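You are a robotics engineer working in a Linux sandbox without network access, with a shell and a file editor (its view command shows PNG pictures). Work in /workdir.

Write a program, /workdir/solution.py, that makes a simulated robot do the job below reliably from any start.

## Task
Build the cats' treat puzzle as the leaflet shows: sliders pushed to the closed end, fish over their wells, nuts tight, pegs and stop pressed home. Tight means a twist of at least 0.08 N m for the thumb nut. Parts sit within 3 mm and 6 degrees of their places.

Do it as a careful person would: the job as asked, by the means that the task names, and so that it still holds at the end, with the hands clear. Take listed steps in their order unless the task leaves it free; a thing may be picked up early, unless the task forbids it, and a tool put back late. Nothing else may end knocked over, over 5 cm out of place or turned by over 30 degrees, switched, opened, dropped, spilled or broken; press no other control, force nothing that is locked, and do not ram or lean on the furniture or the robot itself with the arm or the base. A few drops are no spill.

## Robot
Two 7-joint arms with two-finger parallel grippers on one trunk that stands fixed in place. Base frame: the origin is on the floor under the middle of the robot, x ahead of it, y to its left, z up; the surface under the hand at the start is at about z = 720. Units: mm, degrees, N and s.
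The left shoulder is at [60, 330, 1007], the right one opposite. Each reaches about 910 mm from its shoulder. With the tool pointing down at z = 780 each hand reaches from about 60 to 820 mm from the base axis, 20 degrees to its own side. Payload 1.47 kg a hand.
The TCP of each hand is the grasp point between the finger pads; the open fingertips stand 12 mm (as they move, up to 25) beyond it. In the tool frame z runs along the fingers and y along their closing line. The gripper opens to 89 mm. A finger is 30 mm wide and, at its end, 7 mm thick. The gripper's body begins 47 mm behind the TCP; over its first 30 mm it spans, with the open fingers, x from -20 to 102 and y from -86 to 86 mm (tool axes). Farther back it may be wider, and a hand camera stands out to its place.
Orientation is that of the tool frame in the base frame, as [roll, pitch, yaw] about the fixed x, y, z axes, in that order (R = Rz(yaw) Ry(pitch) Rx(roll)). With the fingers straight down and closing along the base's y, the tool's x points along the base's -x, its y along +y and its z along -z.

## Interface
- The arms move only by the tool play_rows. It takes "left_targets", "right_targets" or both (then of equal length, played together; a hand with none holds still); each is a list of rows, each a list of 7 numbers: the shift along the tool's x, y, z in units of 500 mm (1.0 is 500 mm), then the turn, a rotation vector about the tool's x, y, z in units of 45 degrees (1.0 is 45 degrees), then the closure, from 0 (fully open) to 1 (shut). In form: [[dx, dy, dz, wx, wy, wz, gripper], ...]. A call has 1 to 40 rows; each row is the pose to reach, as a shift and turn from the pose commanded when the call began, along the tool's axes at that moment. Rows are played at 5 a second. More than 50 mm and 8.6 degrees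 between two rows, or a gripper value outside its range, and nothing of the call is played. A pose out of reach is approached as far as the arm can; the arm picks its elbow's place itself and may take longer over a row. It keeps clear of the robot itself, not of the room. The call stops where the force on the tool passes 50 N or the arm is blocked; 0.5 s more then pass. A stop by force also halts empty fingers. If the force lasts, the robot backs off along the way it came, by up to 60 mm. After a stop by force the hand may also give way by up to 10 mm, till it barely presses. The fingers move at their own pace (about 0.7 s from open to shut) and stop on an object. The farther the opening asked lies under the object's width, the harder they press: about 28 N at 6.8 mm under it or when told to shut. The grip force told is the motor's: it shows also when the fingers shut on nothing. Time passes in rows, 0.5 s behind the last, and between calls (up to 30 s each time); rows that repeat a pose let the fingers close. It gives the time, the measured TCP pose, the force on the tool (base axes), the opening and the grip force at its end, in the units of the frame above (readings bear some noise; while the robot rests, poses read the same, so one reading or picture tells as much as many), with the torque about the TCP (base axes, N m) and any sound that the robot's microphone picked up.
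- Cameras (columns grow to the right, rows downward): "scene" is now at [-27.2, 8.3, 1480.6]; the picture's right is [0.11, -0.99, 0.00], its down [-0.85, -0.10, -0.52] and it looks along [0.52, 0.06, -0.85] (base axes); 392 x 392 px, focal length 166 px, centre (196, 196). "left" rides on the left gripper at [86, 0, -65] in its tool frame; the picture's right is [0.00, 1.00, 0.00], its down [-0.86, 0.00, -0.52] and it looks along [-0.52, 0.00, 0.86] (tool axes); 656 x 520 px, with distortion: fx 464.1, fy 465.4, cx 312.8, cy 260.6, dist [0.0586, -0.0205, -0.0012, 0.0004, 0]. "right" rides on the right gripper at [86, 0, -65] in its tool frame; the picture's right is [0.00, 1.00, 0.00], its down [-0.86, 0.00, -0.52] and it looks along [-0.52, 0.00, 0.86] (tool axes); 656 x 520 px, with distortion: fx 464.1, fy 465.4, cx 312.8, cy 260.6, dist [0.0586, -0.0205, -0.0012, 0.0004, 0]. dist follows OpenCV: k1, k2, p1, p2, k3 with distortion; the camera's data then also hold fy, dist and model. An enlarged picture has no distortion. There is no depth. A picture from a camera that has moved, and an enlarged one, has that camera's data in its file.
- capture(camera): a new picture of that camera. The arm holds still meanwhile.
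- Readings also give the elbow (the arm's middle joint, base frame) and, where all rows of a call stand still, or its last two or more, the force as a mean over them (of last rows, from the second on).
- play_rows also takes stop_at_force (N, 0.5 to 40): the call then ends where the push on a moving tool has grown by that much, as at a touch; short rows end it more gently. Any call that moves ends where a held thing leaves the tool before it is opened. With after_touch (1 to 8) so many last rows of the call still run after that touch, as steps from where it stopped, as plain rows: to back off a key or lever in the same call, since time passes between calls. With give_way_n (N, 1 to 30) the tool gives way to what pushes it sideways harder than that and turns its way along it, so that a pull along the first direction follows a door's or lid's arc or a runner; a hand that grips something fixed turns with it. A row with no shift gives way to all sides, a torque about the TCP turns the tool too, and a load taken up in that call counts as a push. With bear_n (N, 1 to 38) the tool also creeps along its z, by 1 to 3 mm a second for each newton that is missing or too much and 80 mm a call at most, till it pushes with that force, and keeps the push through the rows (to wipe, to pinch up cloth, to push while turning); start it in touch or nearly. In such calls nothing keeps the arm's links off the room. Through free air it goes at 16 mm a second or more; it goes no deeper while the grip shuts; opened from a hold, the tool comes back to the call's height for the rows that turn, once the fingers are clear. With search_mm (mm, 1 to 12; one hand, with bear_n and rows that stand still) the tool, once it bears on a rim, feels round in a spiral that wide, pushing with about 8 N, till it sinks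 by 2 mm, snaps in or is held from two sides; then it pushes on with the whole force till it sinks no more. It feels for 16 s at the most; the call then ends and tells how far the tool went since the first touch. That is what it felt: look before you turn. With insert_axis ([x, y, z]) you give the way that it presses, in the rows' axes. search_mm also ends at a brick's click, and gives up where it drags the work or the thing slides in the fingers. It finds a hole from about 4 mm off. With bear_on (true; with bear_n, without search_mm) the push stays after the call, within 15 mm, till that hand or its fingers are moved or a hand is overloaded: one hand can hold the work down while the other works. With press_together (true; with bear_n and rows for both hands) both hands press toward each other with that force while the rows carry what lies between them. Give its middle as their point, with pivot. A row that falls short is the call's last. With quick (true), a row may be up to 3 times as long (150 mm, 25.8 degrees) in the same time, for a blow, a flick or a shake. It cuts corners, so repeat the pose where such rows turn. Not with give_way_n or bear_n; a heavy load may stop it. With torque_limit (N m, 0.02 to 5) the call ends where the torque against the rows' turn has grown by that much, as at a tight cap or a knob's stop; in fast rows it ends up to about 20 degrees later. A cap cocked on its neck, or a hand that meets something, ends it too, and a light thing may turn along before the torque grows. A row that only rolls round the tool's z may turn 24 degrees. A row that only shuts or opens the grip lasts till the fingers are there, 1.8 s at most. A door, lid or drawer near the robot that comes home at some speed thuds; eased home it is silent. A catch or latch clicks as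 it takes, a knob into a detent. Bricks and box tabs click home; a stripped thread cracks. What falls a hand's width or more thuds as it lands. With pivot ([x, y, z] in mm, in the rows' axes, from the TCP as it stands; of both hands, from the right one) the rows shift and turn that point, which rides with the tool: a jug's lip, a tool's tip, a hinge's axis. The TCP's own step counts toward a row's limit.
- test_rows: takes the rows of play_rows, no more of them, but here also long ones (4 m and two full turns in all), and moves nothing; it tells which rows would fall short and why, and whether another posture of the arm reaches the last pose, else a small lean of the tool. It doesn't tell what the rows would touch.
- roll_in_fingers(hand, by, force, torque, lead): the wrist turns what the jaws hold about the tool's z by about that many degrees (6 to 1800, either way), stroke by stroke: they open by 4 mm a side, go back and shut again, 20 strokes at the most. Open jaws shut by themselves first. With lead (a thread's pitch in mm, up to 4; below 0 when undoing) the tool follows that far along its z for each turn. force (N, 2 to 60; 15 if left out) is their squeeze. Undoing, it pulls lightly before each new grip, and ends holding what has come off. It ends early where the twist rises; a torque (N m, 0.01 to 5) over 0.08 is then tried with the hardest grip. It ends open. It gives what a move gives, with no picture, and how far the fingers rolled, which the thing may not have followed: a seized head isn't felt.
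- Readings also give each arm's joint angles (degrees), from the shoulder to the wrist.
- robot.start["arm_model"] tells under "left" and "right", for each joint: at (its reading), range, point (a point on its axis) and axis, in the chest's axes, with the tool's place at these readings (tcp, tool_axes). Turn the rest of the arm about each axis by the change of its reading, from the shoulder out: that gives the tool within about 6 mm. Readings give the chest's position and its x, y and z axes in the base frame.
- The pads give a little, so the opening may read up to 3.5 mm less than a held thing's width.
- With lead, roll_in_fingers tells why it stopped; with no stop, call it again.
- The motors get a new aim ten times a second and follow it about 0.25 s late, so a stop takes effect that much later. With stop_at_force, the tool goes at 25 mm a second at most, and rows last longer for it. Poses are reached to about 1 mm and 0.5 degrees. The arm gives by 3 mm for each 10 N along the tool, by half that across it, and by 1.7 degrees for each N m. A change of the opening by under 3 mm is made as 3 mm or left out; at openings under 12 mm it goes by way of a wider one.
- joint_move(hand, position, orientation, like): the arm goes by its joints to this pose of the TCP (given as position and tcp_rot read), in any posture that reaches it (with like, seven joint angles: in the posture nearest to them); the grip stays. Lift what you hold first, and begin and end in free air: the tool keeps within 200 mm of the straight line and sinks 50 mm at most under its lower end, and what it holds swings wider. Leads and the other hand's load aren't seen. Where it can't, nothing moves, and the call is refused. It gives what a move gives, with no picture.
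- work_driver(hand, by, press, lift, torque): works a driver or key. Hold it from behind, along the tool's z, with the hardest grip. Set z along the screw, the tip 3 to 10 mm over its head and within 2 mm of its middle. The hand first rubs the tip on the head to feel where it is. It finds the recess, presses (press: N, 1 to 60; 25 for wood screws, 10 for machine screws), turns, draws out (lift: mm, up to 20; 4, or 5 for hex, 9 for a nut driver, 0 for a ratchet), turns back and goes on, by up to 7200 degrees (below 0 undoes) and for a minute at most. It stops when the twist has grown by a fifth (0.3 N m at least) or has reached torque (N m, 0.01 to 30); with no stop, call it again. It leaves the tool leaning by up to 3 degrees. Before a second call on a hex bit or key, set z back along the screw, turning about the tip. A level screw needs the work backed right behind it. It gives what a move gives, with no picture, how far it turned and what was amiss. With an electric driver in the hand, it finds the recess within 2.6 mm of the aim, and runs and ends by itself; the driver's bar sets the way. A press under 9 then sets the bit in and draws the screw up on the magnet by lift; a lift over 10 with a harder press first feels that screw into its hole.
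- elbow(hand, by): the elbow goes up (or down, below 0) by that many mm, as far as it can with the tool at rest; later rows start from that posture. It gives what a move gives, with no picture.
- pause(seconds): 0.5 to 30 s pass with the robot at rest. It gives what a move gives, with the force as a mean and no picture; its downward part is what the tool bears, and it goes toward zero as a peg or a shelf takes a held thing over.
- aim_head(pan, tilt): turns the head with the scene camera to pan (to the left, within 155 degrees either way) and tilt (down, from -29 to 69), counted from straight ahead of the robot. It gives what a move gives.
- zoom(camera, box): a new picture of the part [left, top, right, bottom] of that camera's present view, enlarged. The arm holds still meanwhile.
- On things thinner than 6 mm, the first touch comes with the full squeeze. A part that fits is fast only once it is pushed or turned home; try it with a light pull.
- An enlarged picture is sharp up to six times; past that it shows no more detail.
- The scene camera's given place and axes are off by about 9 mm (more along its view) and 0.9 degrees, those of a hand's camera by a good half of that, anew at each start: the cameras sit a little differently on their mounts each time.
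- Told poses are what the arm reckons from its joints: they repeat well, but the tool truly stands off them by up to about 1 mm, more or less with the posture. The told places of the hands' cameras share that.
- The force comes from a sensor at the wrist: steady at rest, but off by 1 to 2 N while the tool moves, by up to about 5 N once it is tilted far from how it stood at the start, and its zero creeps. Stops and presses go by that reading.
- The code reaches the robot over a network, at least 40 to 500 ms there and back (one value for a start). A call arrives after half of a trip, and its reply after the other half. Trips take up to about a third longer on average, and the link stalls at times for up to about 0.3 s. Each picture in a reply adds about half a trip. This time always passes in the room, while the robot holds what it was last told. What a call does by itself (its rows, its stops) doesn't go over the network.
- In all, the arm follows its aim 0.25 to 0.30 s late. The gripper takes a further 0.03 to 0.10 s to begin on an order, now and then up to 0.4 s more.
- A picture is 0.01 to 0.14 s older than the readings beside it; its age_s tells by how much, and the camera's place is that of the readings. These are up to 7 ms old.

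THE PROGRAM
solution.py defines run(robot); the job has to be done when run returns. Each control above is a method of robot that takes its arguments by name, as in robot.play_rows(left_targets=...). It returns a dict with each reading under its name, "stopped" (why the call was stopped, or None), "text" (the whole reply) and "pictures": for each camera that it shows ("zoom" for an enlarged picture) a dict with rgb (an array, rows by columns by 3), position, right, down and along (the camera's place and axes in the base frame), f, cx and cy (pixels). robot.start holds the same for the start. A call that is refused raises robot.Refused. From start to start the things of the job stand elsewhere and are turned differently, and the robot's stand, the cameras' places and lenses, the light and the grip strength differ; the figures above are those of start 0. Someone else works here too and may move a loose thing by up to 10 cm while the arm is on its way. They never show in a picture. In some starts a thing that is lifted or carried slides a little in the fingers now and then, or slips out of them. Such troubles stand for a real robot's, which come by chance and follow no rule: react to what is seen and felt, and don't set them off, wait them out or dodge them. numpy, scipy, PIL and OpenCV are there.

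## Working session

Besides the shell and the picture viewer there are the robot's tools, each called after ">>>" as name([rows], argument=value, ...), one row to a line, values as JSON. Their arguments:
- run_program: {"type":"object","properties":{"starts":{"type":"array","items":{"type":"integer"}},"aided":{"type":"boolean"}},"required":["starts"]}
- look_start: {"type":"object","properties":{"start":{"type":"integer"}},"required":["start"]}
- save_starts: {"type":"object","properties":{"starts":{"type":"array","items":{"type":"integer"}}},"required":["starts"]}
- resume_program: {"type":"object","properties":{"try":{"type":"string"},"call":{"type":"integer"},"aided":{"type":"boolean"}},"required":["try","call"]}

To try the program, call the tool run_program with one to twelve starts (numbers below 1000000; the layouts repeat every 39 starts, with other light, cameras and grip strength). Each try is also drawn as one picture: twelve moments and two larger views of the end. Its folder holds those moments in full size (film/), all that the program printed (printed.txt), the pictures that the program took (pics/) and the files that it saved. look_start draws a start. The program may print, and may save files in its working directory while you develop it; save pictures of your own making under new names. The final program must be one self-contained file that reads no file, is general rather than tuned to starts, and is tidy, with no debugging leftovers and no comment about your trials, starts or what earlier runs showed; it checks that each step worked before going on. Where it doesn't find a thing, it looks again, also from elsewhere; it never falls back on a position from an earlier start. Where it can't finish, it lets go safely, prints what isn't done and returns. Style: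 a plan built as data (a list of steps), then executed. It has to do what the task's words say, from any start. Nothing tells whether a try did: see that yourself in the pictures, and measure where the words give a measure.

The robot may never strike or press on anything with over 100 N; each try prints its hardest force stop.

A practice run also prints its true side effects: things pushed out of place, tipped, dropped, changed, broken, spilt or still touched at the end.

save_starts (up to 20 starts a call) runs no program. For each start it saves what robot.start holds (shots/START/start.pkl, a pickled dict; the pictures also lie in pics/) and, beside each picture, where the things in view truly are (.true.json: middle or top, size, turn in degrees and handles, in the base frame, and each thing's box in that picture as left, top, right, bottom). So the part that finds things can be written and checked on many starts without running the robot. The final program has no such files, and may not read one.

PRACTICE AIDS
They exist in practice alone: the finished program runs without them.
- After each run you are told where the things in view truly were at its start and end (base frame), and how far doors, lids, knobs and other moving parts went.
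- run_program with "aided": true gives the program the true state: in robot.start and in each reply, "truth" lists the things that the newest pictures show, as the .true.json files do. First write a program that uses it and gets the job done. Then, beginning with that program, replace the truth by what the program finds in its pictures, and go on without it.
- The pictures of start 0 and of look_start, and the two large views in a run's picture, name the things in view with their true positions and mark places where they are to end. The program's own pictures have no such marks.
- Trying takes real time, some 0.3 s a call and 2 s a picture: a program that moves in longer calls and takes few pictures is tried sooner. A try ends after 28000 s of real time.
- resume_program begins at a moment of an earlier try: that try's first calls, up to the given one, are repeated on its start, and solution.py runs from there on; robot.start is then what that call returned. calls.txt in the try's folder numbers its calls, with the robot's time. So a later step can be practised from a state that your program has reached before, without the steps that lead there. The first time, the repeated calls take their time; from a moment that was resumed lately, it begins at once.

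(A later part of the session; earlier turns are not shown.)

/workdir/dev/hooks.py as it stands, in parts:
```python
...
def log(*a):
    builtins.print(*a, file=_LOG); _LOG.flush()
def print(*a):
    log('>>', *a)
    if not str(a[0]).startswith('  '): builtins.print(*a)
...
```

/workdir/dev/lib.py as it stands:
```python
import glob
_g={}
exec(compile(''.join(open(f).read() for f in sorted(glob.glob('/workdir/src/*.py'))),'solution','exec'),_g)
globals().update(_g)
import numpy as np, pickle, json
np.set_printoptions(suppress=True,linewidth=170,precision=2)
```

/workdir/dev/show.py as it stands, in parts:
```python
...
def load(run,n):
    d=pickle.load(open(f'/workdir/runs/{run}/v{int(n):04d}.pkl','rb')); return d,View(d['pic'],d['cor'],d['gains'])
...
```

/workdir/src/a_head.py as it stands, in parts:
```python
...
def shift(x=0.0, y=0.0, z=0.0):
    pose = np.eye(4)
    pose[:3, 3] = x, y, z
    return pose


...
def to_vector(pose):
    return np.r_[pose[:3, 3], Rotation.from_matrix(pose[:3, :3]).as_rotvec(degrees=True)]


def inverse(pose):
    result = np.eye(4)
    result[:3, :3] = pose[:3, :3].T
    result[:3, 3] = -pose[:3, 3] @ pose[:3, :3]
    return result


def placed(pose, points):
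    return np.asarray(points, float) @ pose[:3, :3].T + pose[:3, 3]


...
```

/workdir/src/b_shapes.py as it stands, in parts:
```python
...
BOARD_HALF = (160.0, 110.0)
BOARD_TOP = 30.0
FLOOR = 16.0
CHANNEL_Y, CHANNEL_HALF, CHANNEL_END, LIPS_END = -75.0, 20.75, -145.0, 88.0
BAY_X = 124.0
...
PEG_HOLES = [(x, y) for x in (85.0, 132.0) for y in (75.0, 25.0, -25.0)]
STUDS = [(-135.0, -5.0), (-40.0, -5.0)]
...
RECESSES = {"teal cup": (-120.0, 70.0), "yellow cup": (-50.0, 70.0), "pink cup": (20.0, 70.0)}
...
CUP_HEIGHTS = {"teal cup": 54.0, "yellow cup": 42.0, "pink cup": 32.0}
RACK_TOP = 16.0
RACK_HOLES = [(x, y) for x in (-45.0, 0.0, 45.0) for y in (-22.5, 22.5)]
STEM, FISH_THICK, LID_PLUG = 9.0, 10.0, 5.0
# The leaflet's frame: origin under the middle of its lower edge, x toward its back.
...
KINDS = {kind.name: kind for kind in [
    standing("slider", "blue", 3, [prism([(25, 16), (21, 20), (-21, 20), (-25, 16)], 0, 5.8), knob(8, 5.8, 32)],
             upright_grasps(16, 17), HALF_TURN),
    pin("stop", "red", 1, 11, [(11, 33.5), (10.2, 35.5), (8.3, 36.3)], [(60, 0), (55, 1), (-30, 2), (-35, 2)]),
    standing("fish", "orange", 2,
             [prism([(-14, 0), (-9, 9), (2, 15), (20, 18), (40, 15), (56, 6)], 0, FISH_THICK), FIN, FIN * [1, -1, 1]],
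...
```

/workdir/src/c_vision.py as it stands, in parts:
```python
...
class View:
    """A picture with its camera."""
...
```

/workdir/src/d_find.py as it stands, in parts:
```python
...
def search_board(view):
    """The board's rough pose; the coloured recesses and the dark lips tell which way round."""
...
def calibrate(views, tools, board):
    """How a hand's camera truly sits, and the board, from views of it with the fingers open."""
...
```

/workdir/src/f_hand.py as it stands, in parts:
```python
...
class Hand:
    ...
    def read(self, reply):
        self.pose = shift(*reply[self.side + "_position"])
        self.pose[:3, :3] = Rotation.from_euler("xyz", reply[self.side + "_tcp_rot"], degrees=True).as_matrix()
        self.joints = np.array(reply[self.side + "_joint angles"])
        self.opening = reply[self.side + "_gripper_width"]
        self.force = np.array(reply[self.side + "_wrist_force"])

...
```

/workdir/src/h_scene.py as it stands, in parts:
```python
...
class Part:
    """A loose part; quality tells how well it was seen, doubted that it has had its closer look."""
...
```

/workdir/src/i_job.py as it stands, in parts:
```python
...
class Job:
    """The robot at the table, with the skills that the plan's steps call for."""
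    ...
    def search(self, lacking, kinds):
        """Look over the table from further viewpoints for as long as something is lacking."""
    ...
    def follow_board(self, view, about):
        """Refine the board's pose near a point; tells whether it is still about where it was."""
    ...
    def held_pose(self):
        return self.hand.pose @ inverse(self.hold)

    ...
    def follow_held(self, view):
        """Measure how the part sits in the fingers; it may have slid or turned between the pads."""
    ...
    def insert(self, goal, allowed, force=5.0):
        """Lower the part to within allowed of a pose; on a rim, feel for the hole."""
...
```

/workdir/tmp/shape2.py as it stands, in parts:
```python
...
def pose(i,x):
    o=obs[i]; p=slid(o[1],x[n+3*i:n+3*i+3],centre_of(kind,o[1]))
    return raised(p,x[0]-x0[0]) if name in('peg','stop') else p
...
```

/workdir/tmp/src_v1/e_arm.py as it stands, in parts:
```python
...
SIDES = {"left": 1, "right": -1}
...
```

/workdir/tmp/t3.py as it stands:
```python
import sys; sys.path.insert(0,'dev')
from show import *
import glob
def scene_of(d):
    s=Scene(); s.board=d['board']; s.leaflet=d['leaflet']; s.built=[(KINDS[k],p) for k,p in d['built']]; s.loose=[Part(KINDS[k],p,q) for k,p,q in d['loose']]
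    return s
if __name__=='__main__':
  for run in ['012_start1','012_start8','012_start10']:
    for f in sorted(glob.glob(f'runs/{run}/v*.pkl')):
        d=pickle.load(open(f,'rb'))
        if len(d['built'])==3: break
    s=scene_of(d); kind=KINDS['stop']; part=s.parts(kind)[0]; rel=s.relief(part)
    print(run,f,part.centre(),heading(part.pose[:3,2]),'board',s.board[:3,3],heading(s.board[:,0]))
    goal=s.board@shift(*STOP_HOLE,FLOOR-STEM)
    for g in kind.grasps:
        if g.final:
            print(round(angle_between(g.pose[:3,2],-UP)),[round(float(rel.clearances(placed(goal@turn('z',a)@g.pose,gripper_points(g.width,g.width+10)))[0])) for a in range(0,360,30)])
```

```bash
cd /workdir && cp -r src tmp/src_v2 && python - <<'E'
import re
p='src/b_shapes.py'; s=open(p).read()
s=s.replace("BOARD_TOP = 30.0\nFLOOR = 16.0","BOARD_TOP = 29.0\nFLOOR = 15.0").replace("RACK_TOP = 16.0","RACK_TOP = 14.0").replace("LID_PLUG = 9.0, 10.0, 5.0","LID_PLUG = 9.0, 10.0, 6.0")
open(p,'w').write(s)
E
cat > tmp/t5.py <<'E'
import sys; sys.path.insert(0,'dev')
from show import *
import glob, lib
def calib(run):
    ds=[pickle.load(open(f,'rb')) for f in sorted(glob.glob(f'runs/{run}/v*.pkl'))[:14]]
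    out={}
    for side in SIDES:
        cs=[d for d in ds if d['side']==side and d['caller'][-2]=='calibrate_camera'][:3]
        views=[View(d['pic'],np.eye(4),d['gains']) for d in cs]
        cor,b=calibrate(views,[d['tool'] for d in cs],search_board(views[-1]).pose)
        out[side]=cor,b
    return out
if __name__=='__main__':
    for run in sys.argv[1:]:
        c=calib(run); pickle.dump({s:c[s][0] for s in c},open(f'tmp/cal_{run}.pkl','wb'))
        d=pickle.load(open(sorted(glob.glob(f'runs/{run}/v*.pkl'))[1],'rb'))
        for s in c: print(run,s,to_vector(c[s][0]),c[s][1].pose[:3,3],'q%.3f'%c[s][1].quality,[t['centre'] for t in d['truth'] if 'board' in t['name']])
        print(open(f'runs/{run}/log.txt').read().split(' survey')[1].split('\n')[0])
E
OPENBLAS_NUM_THREADS=1 python tmp/t5.py 012_start1 012_start8 012_start10
```

```text
012_start1 left [ 1.73  1.32  4.11  0.3  -0.08 -0.16] [555.43 101.28 720.  ] q0.991 [[555.0, 101.0, 744.0]]
012_start1 right [  1.19   1.28 -11.21  -0.4    0.12   0.2 ] [554.86 100.67 720.  ] q0.965 [[555.0, 101.0, 744.0]]
 [554.8 100.7 720. ] 85.07490796178554 leaflet [798. 116. 720.] [array([ 1.7,  1.3,  4. ,  0.3, -0.1, -0.2]), array([  1.6,   1. , -12. ,  -0.4,   0.1,   0.2])] {}
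012_start8 left [ 1.94  2.03 -4.98 -0.71  0.13 -0.15] [601.89  47.12 720.  ] q0.992 [[602.0, 48.0, 744.0]]
012_start8 right [0.2  5.38 5.46 0.19 0.   0.31] [601.48  48.62 720.  ] q0.991 [[602.0, 48.0, 744.0]]
 [601.5  48.6 720. ] -90.94391151149034 leaflet [842.  80. 720.] [array([ 1.9,  2. , -5.1, -0.7,  0.1, -0.2]), array([0.2, 5.3, 5.4, 0.2, 0. , 0.3])] {}
012_start10 left [ 0.52  1.    5.31  0.11 -0.19  0.19] [569.49 100.31 720.  ] q0.991 [[570.0, 100.0, 744.0]]
012_start10 right [ 5.07 -1.32 -2.45 -0.02 -0.03 -0.13] [569.79 100.67 720.  ] q0.993 [[570.0, 100.0, 744.0]]
 [569.8 100.7 720. ] -89.98436920700146 leaflet [810.  60. 720.] [array([ 0.5,  0.9,  5.2,  0.1, -0.2,  0.2]), array([ 5.1, -1.4, -2.6, -0. , -0. , -0.1])] {}
```

```bash
cd /workdir && cat > tmp/t6.py <<'E'
import sys,re; sys.path.insert(0,'dev'); sys.path.insert(0,'tmp')
from show import *
from t3 import scene_of
import glob
class H: pass
def job_of(run,f):
    d=pickle.load(open(f,'rb')); cal=pickle.load(open(f'tmp/cal_{run}.pkl','rb'))
    v=View(d['pic'],cal[d['side']],d['gains'])
    j=Job.__new__(Job); j.scene=scene_of(d); j.scene.built=[(k,shift(z=-1)@p) for k,p in j.scene.built]; j.hand=H(); j.hand.pose=d['tool']; j.hold=d['hold']; j.width=d['width']
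    j.held=Part(KINDS[d['held']],d['lay']) if d['held'] else None
    return d,v,j
if __name__=='__main__':
  for run in sys.argv[1:]:
    L=open(f'runs/{run}/log.txt').read().split('\n')
    for f in sorted(glob.glob(f'runs/{run}/v*.pkl')):
        d=pickle.load(open(f,'rb'))
        if d['caller'][-1]!='hover' or d['caller'][-2]!='bring': continue
        d,v,j=job_of(run,f); n=int(f[-8:-4])
        places=[(BAY_X,CHANNEL_Y)]+PEG_HOLES+STUDS+list(RECESSES.values())
        nominal=j.held_pose()
        j.follow_held(v); hp=j.held_pose(); j.follow_board(v,hp[:3,3])
        hole=min((placed(j.scene.board,(*p,0)) for p in places),key=lambda p:np.linalg.norm(p[:2]-hp[:2,3]))
        aim=d['tool'][:2,3]+hole[:2]-hp[:2,3]
        i=[k for k,l in enumerate(L) if l.strip().startswith(f'#{n} ')][0]; ps=[]
        for l in L[i+1:]:
            if l.startswith('>>'): break
            m=re.search(r' p\[([^\]]*)\]',l)
            if m: ps.append(np.array(eval(m.group(1))))
        R=d['tool'][:2,:2]; ex=R[:,0]/np.linalg.norm(R[:,0]); ey=R[:,1]/np.linalg.norm(R[:,1])
        rel=lambda p:np.array([(p[:2]-aim)@ex,(p[:2]-aim)@ey]).round(1)
        print(run[4:],n,d['held'],d['side'][0],'fit-nom',to_vector(inverse(nominal)@hp)[[0,1,2,4,5]].round(1),'old aim',rel(ps[0]),'touch',rel(ps[1]),'searched -> %s'%rel(ps[-1]) if len(ps)>2 else '',L[i+1:][[l.startswith('>>') for l in L[i+1:]].index(True)][3:40].strip())
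E
OPENBLAS_NUM_THREADS=1 python tmp/t6.py 012_start1 012_start8 012_start10
```

```text
start1 50 slider l fit-nom [-0.5  0.1 -0.5  0.1  0.1] old aim [ 0.4 -0.2] touch [0.2 0.3]  above -1.2
start1 81 slider l fit-nom [ 0.9 -0.1 -0.9 -0.4  0.1] old aim [-0.   0.1] touch [ 0.4 -0.3]  above -1.6
start1 99 slider l fit-nom [ 0.7  0.  -0.3 -0.2  5.9] old aim [0.4 0.1] touch [ 0.  -0.2]  above -1.5
start1 134 fish l fit-nom [ 1.6 -0.3 -0.7  0.5 -0.7] old aim [ 0.7 -0.3] touch [0.3 0.5]  above -1.6
start1 150 fish l fit-nom [-0.  -0.2 -0.8  0.3  0.2] old aim [-0.2 -0.1] touch [0.2 0.4]  above -1.2
start1 170 nut l fit-nom [-0.2  0.4 -0.3 -0.  -0. ] old aim [1.4 0.5] touch [-0.1  1.1] searched -> [-1.5 -2.5] nut 1 tight: the nut does not go in
start1 195 nut l fit-nom [-0.   0.4 -0.  -0.   0. ] old aim [ 1.2 -0.1] touch [0.3 0.2]  above 5.6
start1 216 nut l fit-nom [-1.   0.2 -0.5  0.2 -0. ] old aim [ 0.1 -0.3] touch [-0.2  0.1]  above 5.5
start1 237 peg r fit-nom [-1.8 -0.6 -0.4  0.7 -0. ] old aim [-1.  -0.3] touch [ 0.7 -0.6]  above 3.7
start1 256 peg r fit-nom [-2.1  0.  -0.4  0.7 -0. ] old aim [-1.3  0.1] touch [0.5 0. ]  above 4.4
start1 276 peg r fit-nom [-2.3 -0.2 -0.6  0.5  0. ] old aim [-1.1 -0.1] touch [0.1 0.1] searched -> [1.2 1.1] above -0.4
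start1 386 peg r fit-nom [-0.3 -0.1 -0.5  0.1 -0. ] old aim [2.4 0.8] touch [2.3 0.8] searched -> [-2.2 -0.2] above 3.5
start1 421 peg l fit-nom [ 1.8 -0.   1.  -1.6 -0. ] old aim [-2.9  1. ] touch [-2.9  1.1]  above 2.1
start1 674 teal cup l fit-nom [-0.6  0.1  0.4  0.1 -0. ] old aim [0.6 0.2] touch [0.  0.3] searched -> [-0.7 -0.5] above -1.4
start1 695 yellow cup l fit-nom [ 0.2 -0.4  0.2  0.4 -0. ] old aim [0.9 0.8] touch [0.7 0.4] searched -> [-1.4 -0. ] above -1.2
start1 715 pink cup r fit-nom [-0.3 -0.5 -0.3 -0.1  0. ] old aim [1.4 0.3] touch [1.9 0.3] searched -> [-1.9  1.4] above 1.3
start1 733 lid r fit-nom [-0.4  0.7  0.4  0.1 -0. ] old aim [0.7 0.3] touch [ 0.9 -0. ]  above -1.3
start1 751 lid l fit-nom [ 0.2 -0.5  0.6  0.1  0. ] old aim [1.9 0.2] touch [ 1.1 -0.5]  above -1.5
start1 767 lid l fit-nom [-0.1 -1.   0.6  0.1  0. ] old aim [ 1.1 -0.5] touch [ 1.5 -1.4] searched -> [0.6 0.7] above -2.3
start8 47 slider r fit-nom [-0.6  1.2 -0.2  0.3 -0.3] old aim [ 1.2 -0.1] touch [ 1.1 -0.1] searched -> [-0.1 -1.3] above -2.2
start8 67 slider r fit-nom [-0.6  0.4  0.4  0.1  0. ] old aim [ 0.7 -0.4] touch [1.1 0.1]  above -0.6
start8 85 slider r fit-nom [-0.4  0.9  0.3  0.  -0. ] old aim [0.5 0.1] touch [1.  0.2] searched -> [-1.2  5.1] slider 3 to the closed end: the slide
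start8 110 slider r fit-nom [-0.3  0.3  0.4 -0.  -0.1] old aim [ 0.4 -0.2] touch [0.6 0.2]  above -0.6
start8 142 fish r fit-nom [ 0.9 -0.7 -1.1 -0.4  1. ] old aim [ 0.2 -0.7] touch [-0.2 -0.5]  above -1.5
start8 158 fish r fit-nom [ 1.4  1.4  0.2  0.4 -0.8] old aim [-0.7 -1.6] touch [-0.8 -1.6]  above -1.0
start8 177 nut l fit-nom [0.4 0.  0.  0.1 0. ] old aim [ 1. -0.] touch [0.3 0.1]  above 5.9
start8 196 nut l fit-nom [-0.6  0.1  0.4  0.1  0. ] old aim [1.1 0.9] touch [0.2 0.6] searched -> [-5.1  0.5] above 6.3
start8 219 peg r fit-nom [-1.7  1.  -0.   1.3  0. ] old aim [-1.3 -0.1] touch [ 0.6 -0. ]  above 3.5
start8 237 peg r fit-nom [-0.7  1.1  0.4  1.   0. ] old aim [-0.9  0.8] touch [-0.4  0.4] searched -> [-1.4 -2. ] above -0.3
start8 277 peg r fit-nom [-1.   0.8 -0.1  0.4  0. ] old aim [-0.3 -0.4] touch [ 1.2 -0.3] searched -> [ 1.7 -1.8] above 1.0
start8 315 peg r fit-nom [-1.5  1.2 -0.3  0.6  0. ] old aim [-0.6  0.3] touch [ 0.5 -0. ] searched -> [ 2.7 -0.6] above 0.8
start8 353 peg r fit-nom [-0.8  0.5 -0.2  0.5  0. ] old aim [-1.4 -0.4] touch [ 0.5 -0.2] searched -> [ 2.2 -1.1] above 1.6
start8 391 peg r fit-nom [-1.1  0.6 -0.2  0.3  0. ] old aim [-0.5 -0.1] touch [ 0.2 -0. ] searched -> [ 3.3 -1. ] above 0.2
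start8 501 teal cup l fit-nom [-1.  -0.7 -0.4  0.4 -0. ] old aim [0.1 0.5] touch [-0.6  0.3] searched -> [-1.   0.1] above -1.6
start8 526 yellow cup l fit-nom [ 0.  -0.1 -0.2  0.6 -0. ] old aim [-0.1  0.1] touch [0.3 0.4]  above -1.1
start8 542 pink cup l fit-nom [-0.2  0.5 -0.4 -0.  -0. ] old aim [0.5 0.2] touch [ 0.4 -0.1] searched -> [-0.4  0.1] above -1.4
start8 561 lid l fit-nom [0.8 0.1 0.8 0.3 0. ] old aim [1.  0.7] touch [1.9 0.4]  above -1.2
start8 577 lid l fit-nom [0.4 0.6 0.6 0.  0. ] old aim [1.8 0.1] touch [2.  0.5]  above -1.5
start8 593 lid l fit-nom [0.4 0.2 1.  0.  0. ] old aim [1.5 0.4] touch [ 1.3 -0. ]  above -1.1
start10 56 slider r fit-nom [ 0.3  0.7  0.2 -0.   1.4] old aim [ 1.  -0.6] touch [ 1.1 -0.5] searched -> [-0.6 -1.5] above -2.1
start10 76 slider r fit-nom [ 0.1  0.2 -0.  -0.1  0.2] old aim [ 0.5 -0. ] touch [0.8 0.7] searched -> [-3.4  4.9] slider 2 to the closed end: the slide
start10 101 slider r fit-nom [-0.1  0.3  0.2 -0.1  0.1] old aim [ 0.5 -0.1] touch [ 0.8 -0. ]  above -0.6
start10 119 slider r fit-nom [-0.2  0.1  0.4 -0.1  0.2] old aim [ 1.1 -0.6] touch [0.6 0.2]  above -0.6
start10 151 fish r fit-nom [ 0.1  0.2 -0.4 -0.3 -0.3] old aim [ 0.3 -0.4] touch [ 0.3 -0.5]  above -1.1
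start10 171 fish l fit-nom [ 1.3  0.2 -0.6 -0.1  0. ] old aim [0.4 0.2] touch [-0.5  0.3]  above -1.4
start10 187 nut l fit-nom [-0.7 -0.  -0.5  0.   0. ] old aim [0.4 0.2] touch [0.4 0.1]  above 5.4
start10 206 nut l fit-nom [-0.   0.1  0.   0.2 -0. ] old aim [0.9 0.7] touch [-0.2 -0.3] searched -> [-4.3  0.9] above 5.8
start10 230 peg r fit-nom [-0.6  1.   0.2  0.7 -0. ] old aim [-0.9 -0.5] touch [ 0.5 -0.4] searched -> [ 2.4 -0.4] above -0.1
start10 250 peg r fit-nom [ 9.   0.4 -6.4 -8.8 -0. ] old aim [6.7 0.5] touch [7.2 0.5]  above 2.2
start10 269 peg l fit-nom [ 0.6 -0.   0.8  1.4 -0. ] old aim [-1.4 -0.3] touch [-0.4 -0.2]  above 3.5
start10 287 peg r fit-nom [-2.   0.9  0.8  2.6 -0. ] old aim [-1.4 -1.3] touch [ 1.2 -1.5] searched -> [-1.6 -9.9] peg 4 into its hole: the peg does not
start10 312 peg r fit-nom [-2.3  0.8  0.5  2.4 -0. ] old aim [-0.8  0.1] touch [ 0.9 -2.9] searched -> [ -2.  -10.5] peg 4 into its hole: the peg does not
start10 337 peg r fit-nom [-0.7  1.1  0.3  0.8 -0. ] old aim [ 0.1 -0.5] touch [ 1.5 -0.4] searched -> [ 0.2 -8.2] peg 4 into its hole: the peg does not
start10 362 peg r fit-nom [-0.7  0.6  0.1  0.5  0. ] old aim [-0.2 -0.2] touch [-0.2 -0.2]  above 4.1
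start10 381 peg r fit-nom [-1.   0.7 -0.   0.6 -0. ] old aim [-1.2 -0.5] touch [-0.2 -0.4]  above 2.7
start10 477 teal cup l fit-nom [ -2.5   0.2 -15.1   3.6   0. ] old aim [-6.1 -0. ] touch [-6.1  0. ]  above -0.7
start10 499 yellow cup l fit-nom [-1.4 -0.7 -0.5 -0.5 -0. ] old aim [ 0.6 -0.2] touch [-0.3 -0.3] searched -> [ 1.3 -0.1] above -3.0
start10 532 pink cup l fit-nom [ 0.4  2.  -1.1  0.1  0. ] old aim [ 0.5 -0.3] touch [ 0.  -0.2]  above -1.3
start10 548 lid l fit-nom [-0.1  0.8  0.8 -0.1 -0. ] old aim [ 0.8 -0.3] touch [0.8 0.2]  above -1.4
start10 565 lid l fit-nom [-0.5 -0.4  0.6 -0.1  0. ] old aim [1.7 0.2] touch [2.1 0.4] searched -> [1.4 1.8] above -3.2
start10 583 lid l fit-nom [-0.   0.5  1.  -0.  -0. ] old aim [0.3 0.4] touch [-0.1  0. ]  above -1.7
```

```bash
cd /workdir && grep -E "^   #(27[3-9]|28[1-7]) " runs/012_start1/log.txt | sed -e 's/stopped in.*//' | cut -c1-220; grep -h " test " runs/012_*/log.txt | cut -c1-330 | head -20; grep -c " join " runs/012_*/log.txt; grep -h REFUSED runs/012_*/log.txt | cut -c1-250
```

```text
   #273 t814 play r n22  p[568.2, 169.1, 839.8] f[0.3, -1.1, -0.4] w15.2 q[36, 48, 18, 107, 24, -38, -26]  
   #274 t816 join r n0  p[568.1, 169.1, 838.3] f[0.6, -1.5, -0.2] w15.2 q[56, 46, -12, 109, 4, -34, 8]  
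   #275 t817 play r n2  p[567.9, 169.9, 796.2] f[0.3, -0.9, -0.3] w15.2 q[56, 53, -12, 106, 6, -38, 8]  
   #276 capture right
   #277 t819 play r n1  p[568.9, 171.0, 795.3] f[0.1, -1.3, -0.2] w15.2 q[56, 54, -12, 106, 6, -38, 8]  
   #278 t822 play r n12 {'stop_at_force': 8} p[569.9, 171.6, 783.6] f[1.1, 0.3, -1.1] w15.2 q[56, 56, -11, 104, 6, -40, 8] 
   #279 t839 play r n3 {'bear_n': 9, 'search_mm': 4, 'insert_axis': [-0.87, 0.0, 0.49]} p[571.2, 170.8, 778.2] f[-3.1, -0.2, 8.1] w15.2 q[54, 57, -10, 104, 6, -41, 8]  {'the right tool went since the first touch': [1.4, 
   #281 t843 play r n1  p[571.3, 171.5, 777.5] f[0.1, -1.2, -0.2] w26.0 q[54, 58, -10, 103, 6, -42, 8]  
   #282 t844 play r n3  p[572.4, 168.0, 818.5] f[0.2, -1.1, -0.3] w26.0 q[55, 50, -10, 108, 6, -37, 7]  
   #283 t845 play r n1  p[572.6, 168.1, 819.2] f[0.1, -1.1, -0.3] w36.1 q[55, 50, -10, 107, 6, -37, 7]  
   #284 t847 play r n3  p[572.9, 168.3, 859.7] f[0.3, -1.0, -0.3] w36.1 q[55, 44, -11, 110, 6, -33, 6]  
   #286 t859 play r n37  p[280.7, -560.7, 1010.6] f[0.1, -0.7, -0.3] w36.1 q[-23, -43, -18, 147, -15, 65, 12]  
   #287 t861 join r n0  p[280.8, -560.5, 1010.1] f[-0.2, -0.8, -0.4] w36.1 q[-46, -40, 0, 147, 0, 63, -2]  
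runs/012_start1/log.txt:13
runs/012_start10/log.txt:7
runs/012_start8/log.txt:10
```

```bash
cd /workdir && cat > dev/track.py <<'E'
"track.py run... : loose things whose true place changed while on the table"
import sys,pickle,glob,numpy as np
for run in sys.argv[1:]:
    print(run); known={}
    for f in sorted(glob.glob(f'/workdir/runs/{run}/v*.pkl')):
        d=pickle.load(open(f,'rb')); n=int(f[-8:-4])
        for t in d['truth'] or []:
            c=np.array(t['centre']); L=known.setdefault(t['name'],[])
            if t['foot_top_z'][0]>722: continue
            near=min(L,key=lambda e:np.linalg.norm(e[0]-c),default=None)
            dist=np.linalg.norm(near[0]-c) if near else 1e9
            if dist>30:
                L.append([c,n,t['yaw']])
                if n>45 and near is not None and 'peg' not in t['name']: print('  new',t['name'],c,'at',n)
            else:
                if dist>1.8: print('  ',t['name'],near[0],'->',c,'between',near[1],n,'yaw',near[2],t['yaw']); near[0]=c; near[2]=t['yaw']
                near[1]=n
E
python dev/track.py 012_start1 012_start8 012_start10
```

```text
012_start1
  new thumb nut [645. 537. 728.] at 158
   puzzle board [555. 101. 744.] -> [553. 103. 744.] between 170 180 yaw 85.0 84.0
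012_start8
   puzzle board [602.  48. 744.] -> [598.  50. 744.] between 196 205 yaw -91.0 -90.0
   green peg [ 471. -376.  728.] -> [ 475. -381.  728.] between 269 306 yaw 178.0 -86.0
   green peg [ 475. -381.  728.] -> [ 472. -376.  728.] between 306 344 yaw -86.0 177.0
012_start10
   yellow cup [394. 219. 741.] -> [392. 213. 741.] between 10 15 yaw 24.0 23.0
   blue slider [ 386. -126.  736.] -> [ 378. -144.  736.] between 42 45 yaw -69.0 -70.0
   puzzle board [570. 100. 744.] -> [566.  99. 744.] between 206 216 yaw -90.0 -90.0
   green peg [ 537. -344.  728.] -> [ 541. -344.  735.] between 279 297 yaw -5.0 55.0
   green peg [ 541. -344.  735.] -> [ 537. -343.  728.] between 297 304 yaw 55.0 82.0
   green peg [ 537. -343.  728.] -> [ 540. -344.  727.] between 304 329 yaw 82.0 82.0
   green peg [ 540. -344.  727.] -> [ 542. -344.  736.] between 329 347 yaw 82.0 54.0
   green peg [ 542. -344.  736.] -> [ 545. -344.  727.] between 347 354 yaw 54.0 82.0
```

```bash
cd /workdir && ls && wc -l src/*.py && cat src/a_head.py src/b_shapes.py
```

```text
dev
pics
runs
shots
solution.py
src
start0
tmp
  106 src/a_head.py
  126 src/b_shapes.py
  272 src/c_vision.py
  220 src/d_find.py
  124 src/e_arm.py
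  170 src/f_hand.py
   76 src/g_plan.py
   96 src/h_scene.py
  459 src/i_job.py
 1649 total
"""Build the cats' treat puzzle in the order of its leaflet.

The hand cameras are calibrated on the board and on the fingers, and the table is surveyed.
Each step of PLAN then takes one part: a grasp that suits both ends of the trip is chosen with
a model of the arms, the part is looked at before it is taken and again in the fingers over its
place, it is set in by feel, and the result is checked in a picture.

Poses are 4 x 4 matrices in the base frame. Units are mm, degrees and N.
"""
import functools
import itertools
from collections import namedtuple

import cv2
import numpy as np
from scipy.ndimage import map_coordinates
from scipy.spatial.transform import Rotation

TABLE = 720.0
UP = np.array([0.0, 0.0, 1.0])


class Trouble(Exception):
    """Something did not go as planned; the step may be tried again."""


class OutOfReach(Trouble):
    """The arm has no posture for a pose."""


class Moved(Trouble):
    """Things are not where they were last seen; nothing was touched yet."""


# ---------------------------------------------------------------- poses

def shift(x=0.0, y=0.0, z=0.0):
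    pose = np.eye(4)
    pose[:3, 3] = x, y, z
    return pose


def turn(axis, angle):
    """The pose turned by angle about the x, y or z axis; angle may be an array."""
    i, j = {"x": (1, 2), "y": (2, 0), "z": (0, 1)}[axis]
    angle = np.radians(angle)
    pose = np.zeros(np.shape(angle) + (4, 4)) + np.eye(4)
    pose[..., i, i] = pose[..., j, j] = np.cos(angle)
    pose[..., j, i] = np.sin(angle)
    pose[..., i, j] = -np.sin(angle)
    return pose


def from_vector(vector):
    """The pose of a shift and a rotation vector."""
    pose = shift(*vector[:3])
    pose[:3, :3] = cv2.Rodrigues(np.radians(np.array(vector[3:6], float)))[0]
    return pose


def to_vector(pose):
    return np.r_[pose[:3, 3], Rotation.from_matrix(pose[:3, :3]).as_rotvec(degrees=True)]


def inverse(pose):
    result = np.eye(4)
    result[:3, :3] = pose[:3, :3].T
    result[:3, 3] = -pose[:3, 3] @ pose[:3, :3]
    return result


def placed(pose, points):
    return np.asarray(points, float) @ pose[:3, :3].T + pose[:3, 3]


def raised(pose, height):
    return shift(z=height) @ pose


def gap(a, b):
    """The distance and the angle between two poses."""
    vector = to_vector(inverse(a) @ b)
    return np.linalg.norm(vector[:3]), np.linalg.norm(vector[3:])


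def is_upright(pose):
    return pose[2, 2] > 0.9


def wrap(angle):
    return (angle + 180.0) % 360.0 - 180.0


def heading(vector):
    return np.degrees(np.arctan2(vector[1], vector[0]))


def angle_between(a, b):
    return np.degrees(np.arctan2(np.linalg.norm(np.cross(a, b)), np.dot(a, b)))


def pointing(side, lean=0.0):
    """Fingers down, the camera's side toward the heading side, fingers leant to that side."""
    return turn("z", side) @ turn("x", 180.0) @ turn("y", lean)


# ---------------------------------------------------------------- the kit

def ring(radius, z, x=0.0, y=0.0, count=32):
    angles = np.linspace(0, 2 * np.pi, count, endpoint=False)
    return np.c_[x + radius * np.cos(angles), y + radius * np.sin(angles), np.full(count, z)]


def turned(*profile):
    """The corners of a convex body of revolution, from (radius, z) pairs."""
    return np.vstack([ring(radius, z) for radius, z in profile])


def prism(half_outline, low, high):
    """The corners of a convex plate that is symmetric about its x axis."""
    return np.array([(x, side * y, z) for x, y in half_outline for side in (1, -1)
                     for z in (low, high)], float)


def block(xs, ys, zs):
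    return np.array(list(itertools.product(xs, ys, zs)), float)


# The board's frame: origin on the table under its middle, x toward the channel's open end.
BOARD_HALF = (160.0, 110.0)
BOARD_TOP = 29.0
FLOOR = 15.0
CHANNEL_Y, CHANNEL_HALF, CHANNEL_END, LIPS_END = -75.0, 20.75, -145.0, 88.0
BAY_X = 124.0
STOP_HOLE = (107.0, CHANNEL_Y)
PEG_HOLES = [(x, y) for x in (85.0, 132.0) for y in (75.0, 25.0, -25.0)]
STUDS = [(-135.0, -5.0), (-40.0, -5.0)]
STUD_TOP = 49.0
WELLS = [(-95.0, -5.0), (0.0, -5.0)]
RECESSES = {"teal cup": (-120.0, 70.0), "yellow cup": (-50.0, 70.0), "pink cup": (20.0, 70.0)}
HOLE_RADIUS, WELL_RADIUS, RECESS_RADIUS = 5.25, 11.0, 23.6
CUP_HEIGHTS = {"teal cup": 54.0, "yellow cup": 42.0, "pink cup": 32.0}
RACK_TOP = 14.0
RACK_HOLES = [(x, y) for x in (-45.0, 0.0, 45.0) for y in (-22.5, 22.5)]
STEM, FISH_THICK, LID_PLUG = 9.0, 10.0, 6.0
# The leaflet's frame: origin under the middle of its lower edge, x toward its back.
LEAFLET_HALF, LEAFLET_DEPTH, LEAFLET_HEIGHT = 210.0, 193.0, 265.0
LEAFLET_RIDGE = 135.0
LEAFLET_STEPS = [block((x, LEAFLET_DEPTH), (-LEAFLET_HALF, LEAFLET_HALF),
                       (min(1, (x + 9) / LEAFLET_RIDGE) * LEAFLET_HEIGHT,)) for x in range(0, 135, 9)]
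LEAFLET = np.vstack([block((-6, LEAFLET_DEPTH), (-LEAFLET_HALF - 8, LEAFLET_HALF + 8), (0,)), LEAFLET_STEPS[-1]])
BOARD = block((-BOARD_HALF[0], BOARD_HALF[0]), (-BOARD_HALF[1], BOARD_HALF[1]), (0, BOARD_TOP))

PAD_HALF = 15.5
ROUND, HALF_TURN, ONE_WAY = range(0, 360, 15), (0, 180), (0,)

# pose: the tool in the part's frame; spins: turns about the part's z that give a like grasp;
# final: whether the part can be set in with it, or only be moved on the table.
Grasp = namedtuple("Grasp", "pose width spins cost final")
# pieces: convex bodies; rest: how it lies on the table; symmetry: turns about its z that
# leave it the same; yaws: the turns on the table that look different.
Kind = namedtuple("Kind", "name colour count pieces rest symmetry yaws grasps")


def fingertip(opening):
    """How far the fingertips stand beyond the TCP."""
    return np.interp(opening, (0, 16, 24, 36, 60, 75, 89), (24.6, 25.3, 25.1, 24.1, 20.8, 17.2, 12.1))


def pinch(width, lowest, lean=0.0, past=None):
    """The tool gripping across the z axis, its pads down to lowest and that far past the axis."""
    past = PAD_HALF + abs(lean) / 4 if past is None else past
    sine, cosine = np.sin(np.radians(abs(lean))), np.cos(np.radians(lean))
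    tip = shift(np.sign(lean) * (past - PAD_HALF * cosine), 0, lowest + PAD_HALF * sine)
    return tip @ pointing(0, lean) @ shift(z=-fingertip(width))


def upright_grasps(width, lowest, spins=ROUND, steepest=35):
    return [Grasp(pinch(width, lowest, lean), width, spins, abs(lean) / 10, abs(lean) <= steepest)
            for lean in (0, 20, -20, 35)]


def fish_grasps():
    return [grasp._replace(pose=shift(20) @ turn("z", side) @ grasp.pose)
            for grasp in upright_grasps(36, 2, ONE_WAY) for side in HALF_TURN]


def pin(name, colour, count, radius, crown, leans):
    """A peg or the stop: a body on a stem, which lies on the table."""
    pieces = [turned((radius, STEM), *crown), turned((3.8, 0), (4.9, 1.1), (4.9, STEM))]
    width, length = 2 * radius, crown[-1][1]
    rest = shift(z=radius) @ turn("y", 90) @ shift(z=-length / 2)
    grasps = [Grasp(pinch(width, length / 2), width, ROUND, 0, True)]
    grasps += [Grasp(pinch(width, STEM + 2, lean, radius - 1.5), width, HALF_TURN, cost, True)
               for lean, cost in leans]
    for side, lean in itertools.product(range(0, 360, 90), (0, 25, 45)):
        across = side % 180 == 0
        span, middle = (width, STEM / 3) if across else (length, 0)
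        pose = inverse(rest) @ shift(middle) @ turn("z", side) @ pinch(span, 1.5, lean)
        grasps.append(Grasp(pose, span, ONE_WAY, lean / 25 + (0 if across else 3), False))
    return Kind(name, colour, count, pieces, rest, ROUND, ROUND, grasps)


def standing(name, colour, count, pieces, grasps, symmetry=ROUND):
    yaws = {ROUND: ONE_WAY, HALF_TURN: range(0, 180, 15), ONE_WAY: ROUND}[symmetry]
    return Kind(name, colour, count, pieces, np.eye(4), symmetry, yaws, grasps)


def knob(radius, low, high):
    return turned((radius, low), (radius, high - 2.8), (radius - 0.8, high - 0.8), (radius - 2.8, high))


FIN = np.array([(x, y, z) for x, y in [(56, 0), (56, 6), (69.6, 14.6), (66, 0)] for z in (0, FISH_THICK)])

KINDS = {kind.name: kind for kind in [
    standing("slider", "blue", 3, [prism([(25, 16), (21, 20), (-21, 20), (-25, 16)], 0, 5.8), knob(8, 5.8, 32)],
             upright_grasps(16, 17), HALF_TURN),
    pin("stop", "red", 1, 11, [(11, 33.5), (10.2, 35.5), (8.3, 36.3)], [(60, 0), (55, 1), (-30, 2), (-35, 2)]),
    standing("fish", "orange", 2,
             [prism([(-14, 0), (-9, 9), (2, 15), (20, 18), (40, 15), (56, 6)], 0, FISH_THICK), FIN, FIN * [1, -1, 1]],
             fish_grasps(), ONE_WAY),
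    standing("nut", "white", 2, [turned((12.4, 0), (12.4, 12), (10.8, 16))], upright_grasps(24, 4, steepest=0)),
    pin("peg", "green", 6, 8, [(7.3, 39), (6.4, 44.3), (5.1, 46.3), (2.8, 47.5), (0, 47.9)],
        [(60, 0), (55, 1), (65, 1), (-30, 2), (-35, 2)]),
    *[standing(name, name.split()[0], 1, [turned((23.2, 0), (23.2, height))],
               upright_grasps(46, max(17, height - 22))) for name, height in CUP_HEIGHTS.items()],
    standing("lid", "brown", 3,
             [turned((19, 0), (19, LID_PLUG)), turned((24, LID_PLUG), (24, 9.2), (23.3, 10)), knob(7.3, 10, 27)],
             upright_grasps(14, 12.5)),
    standing("rack", "brown", 1, [block((-65, 65), (-40, 40), (0, RACK_TOP))], [], HALF_TURN),
]}
```

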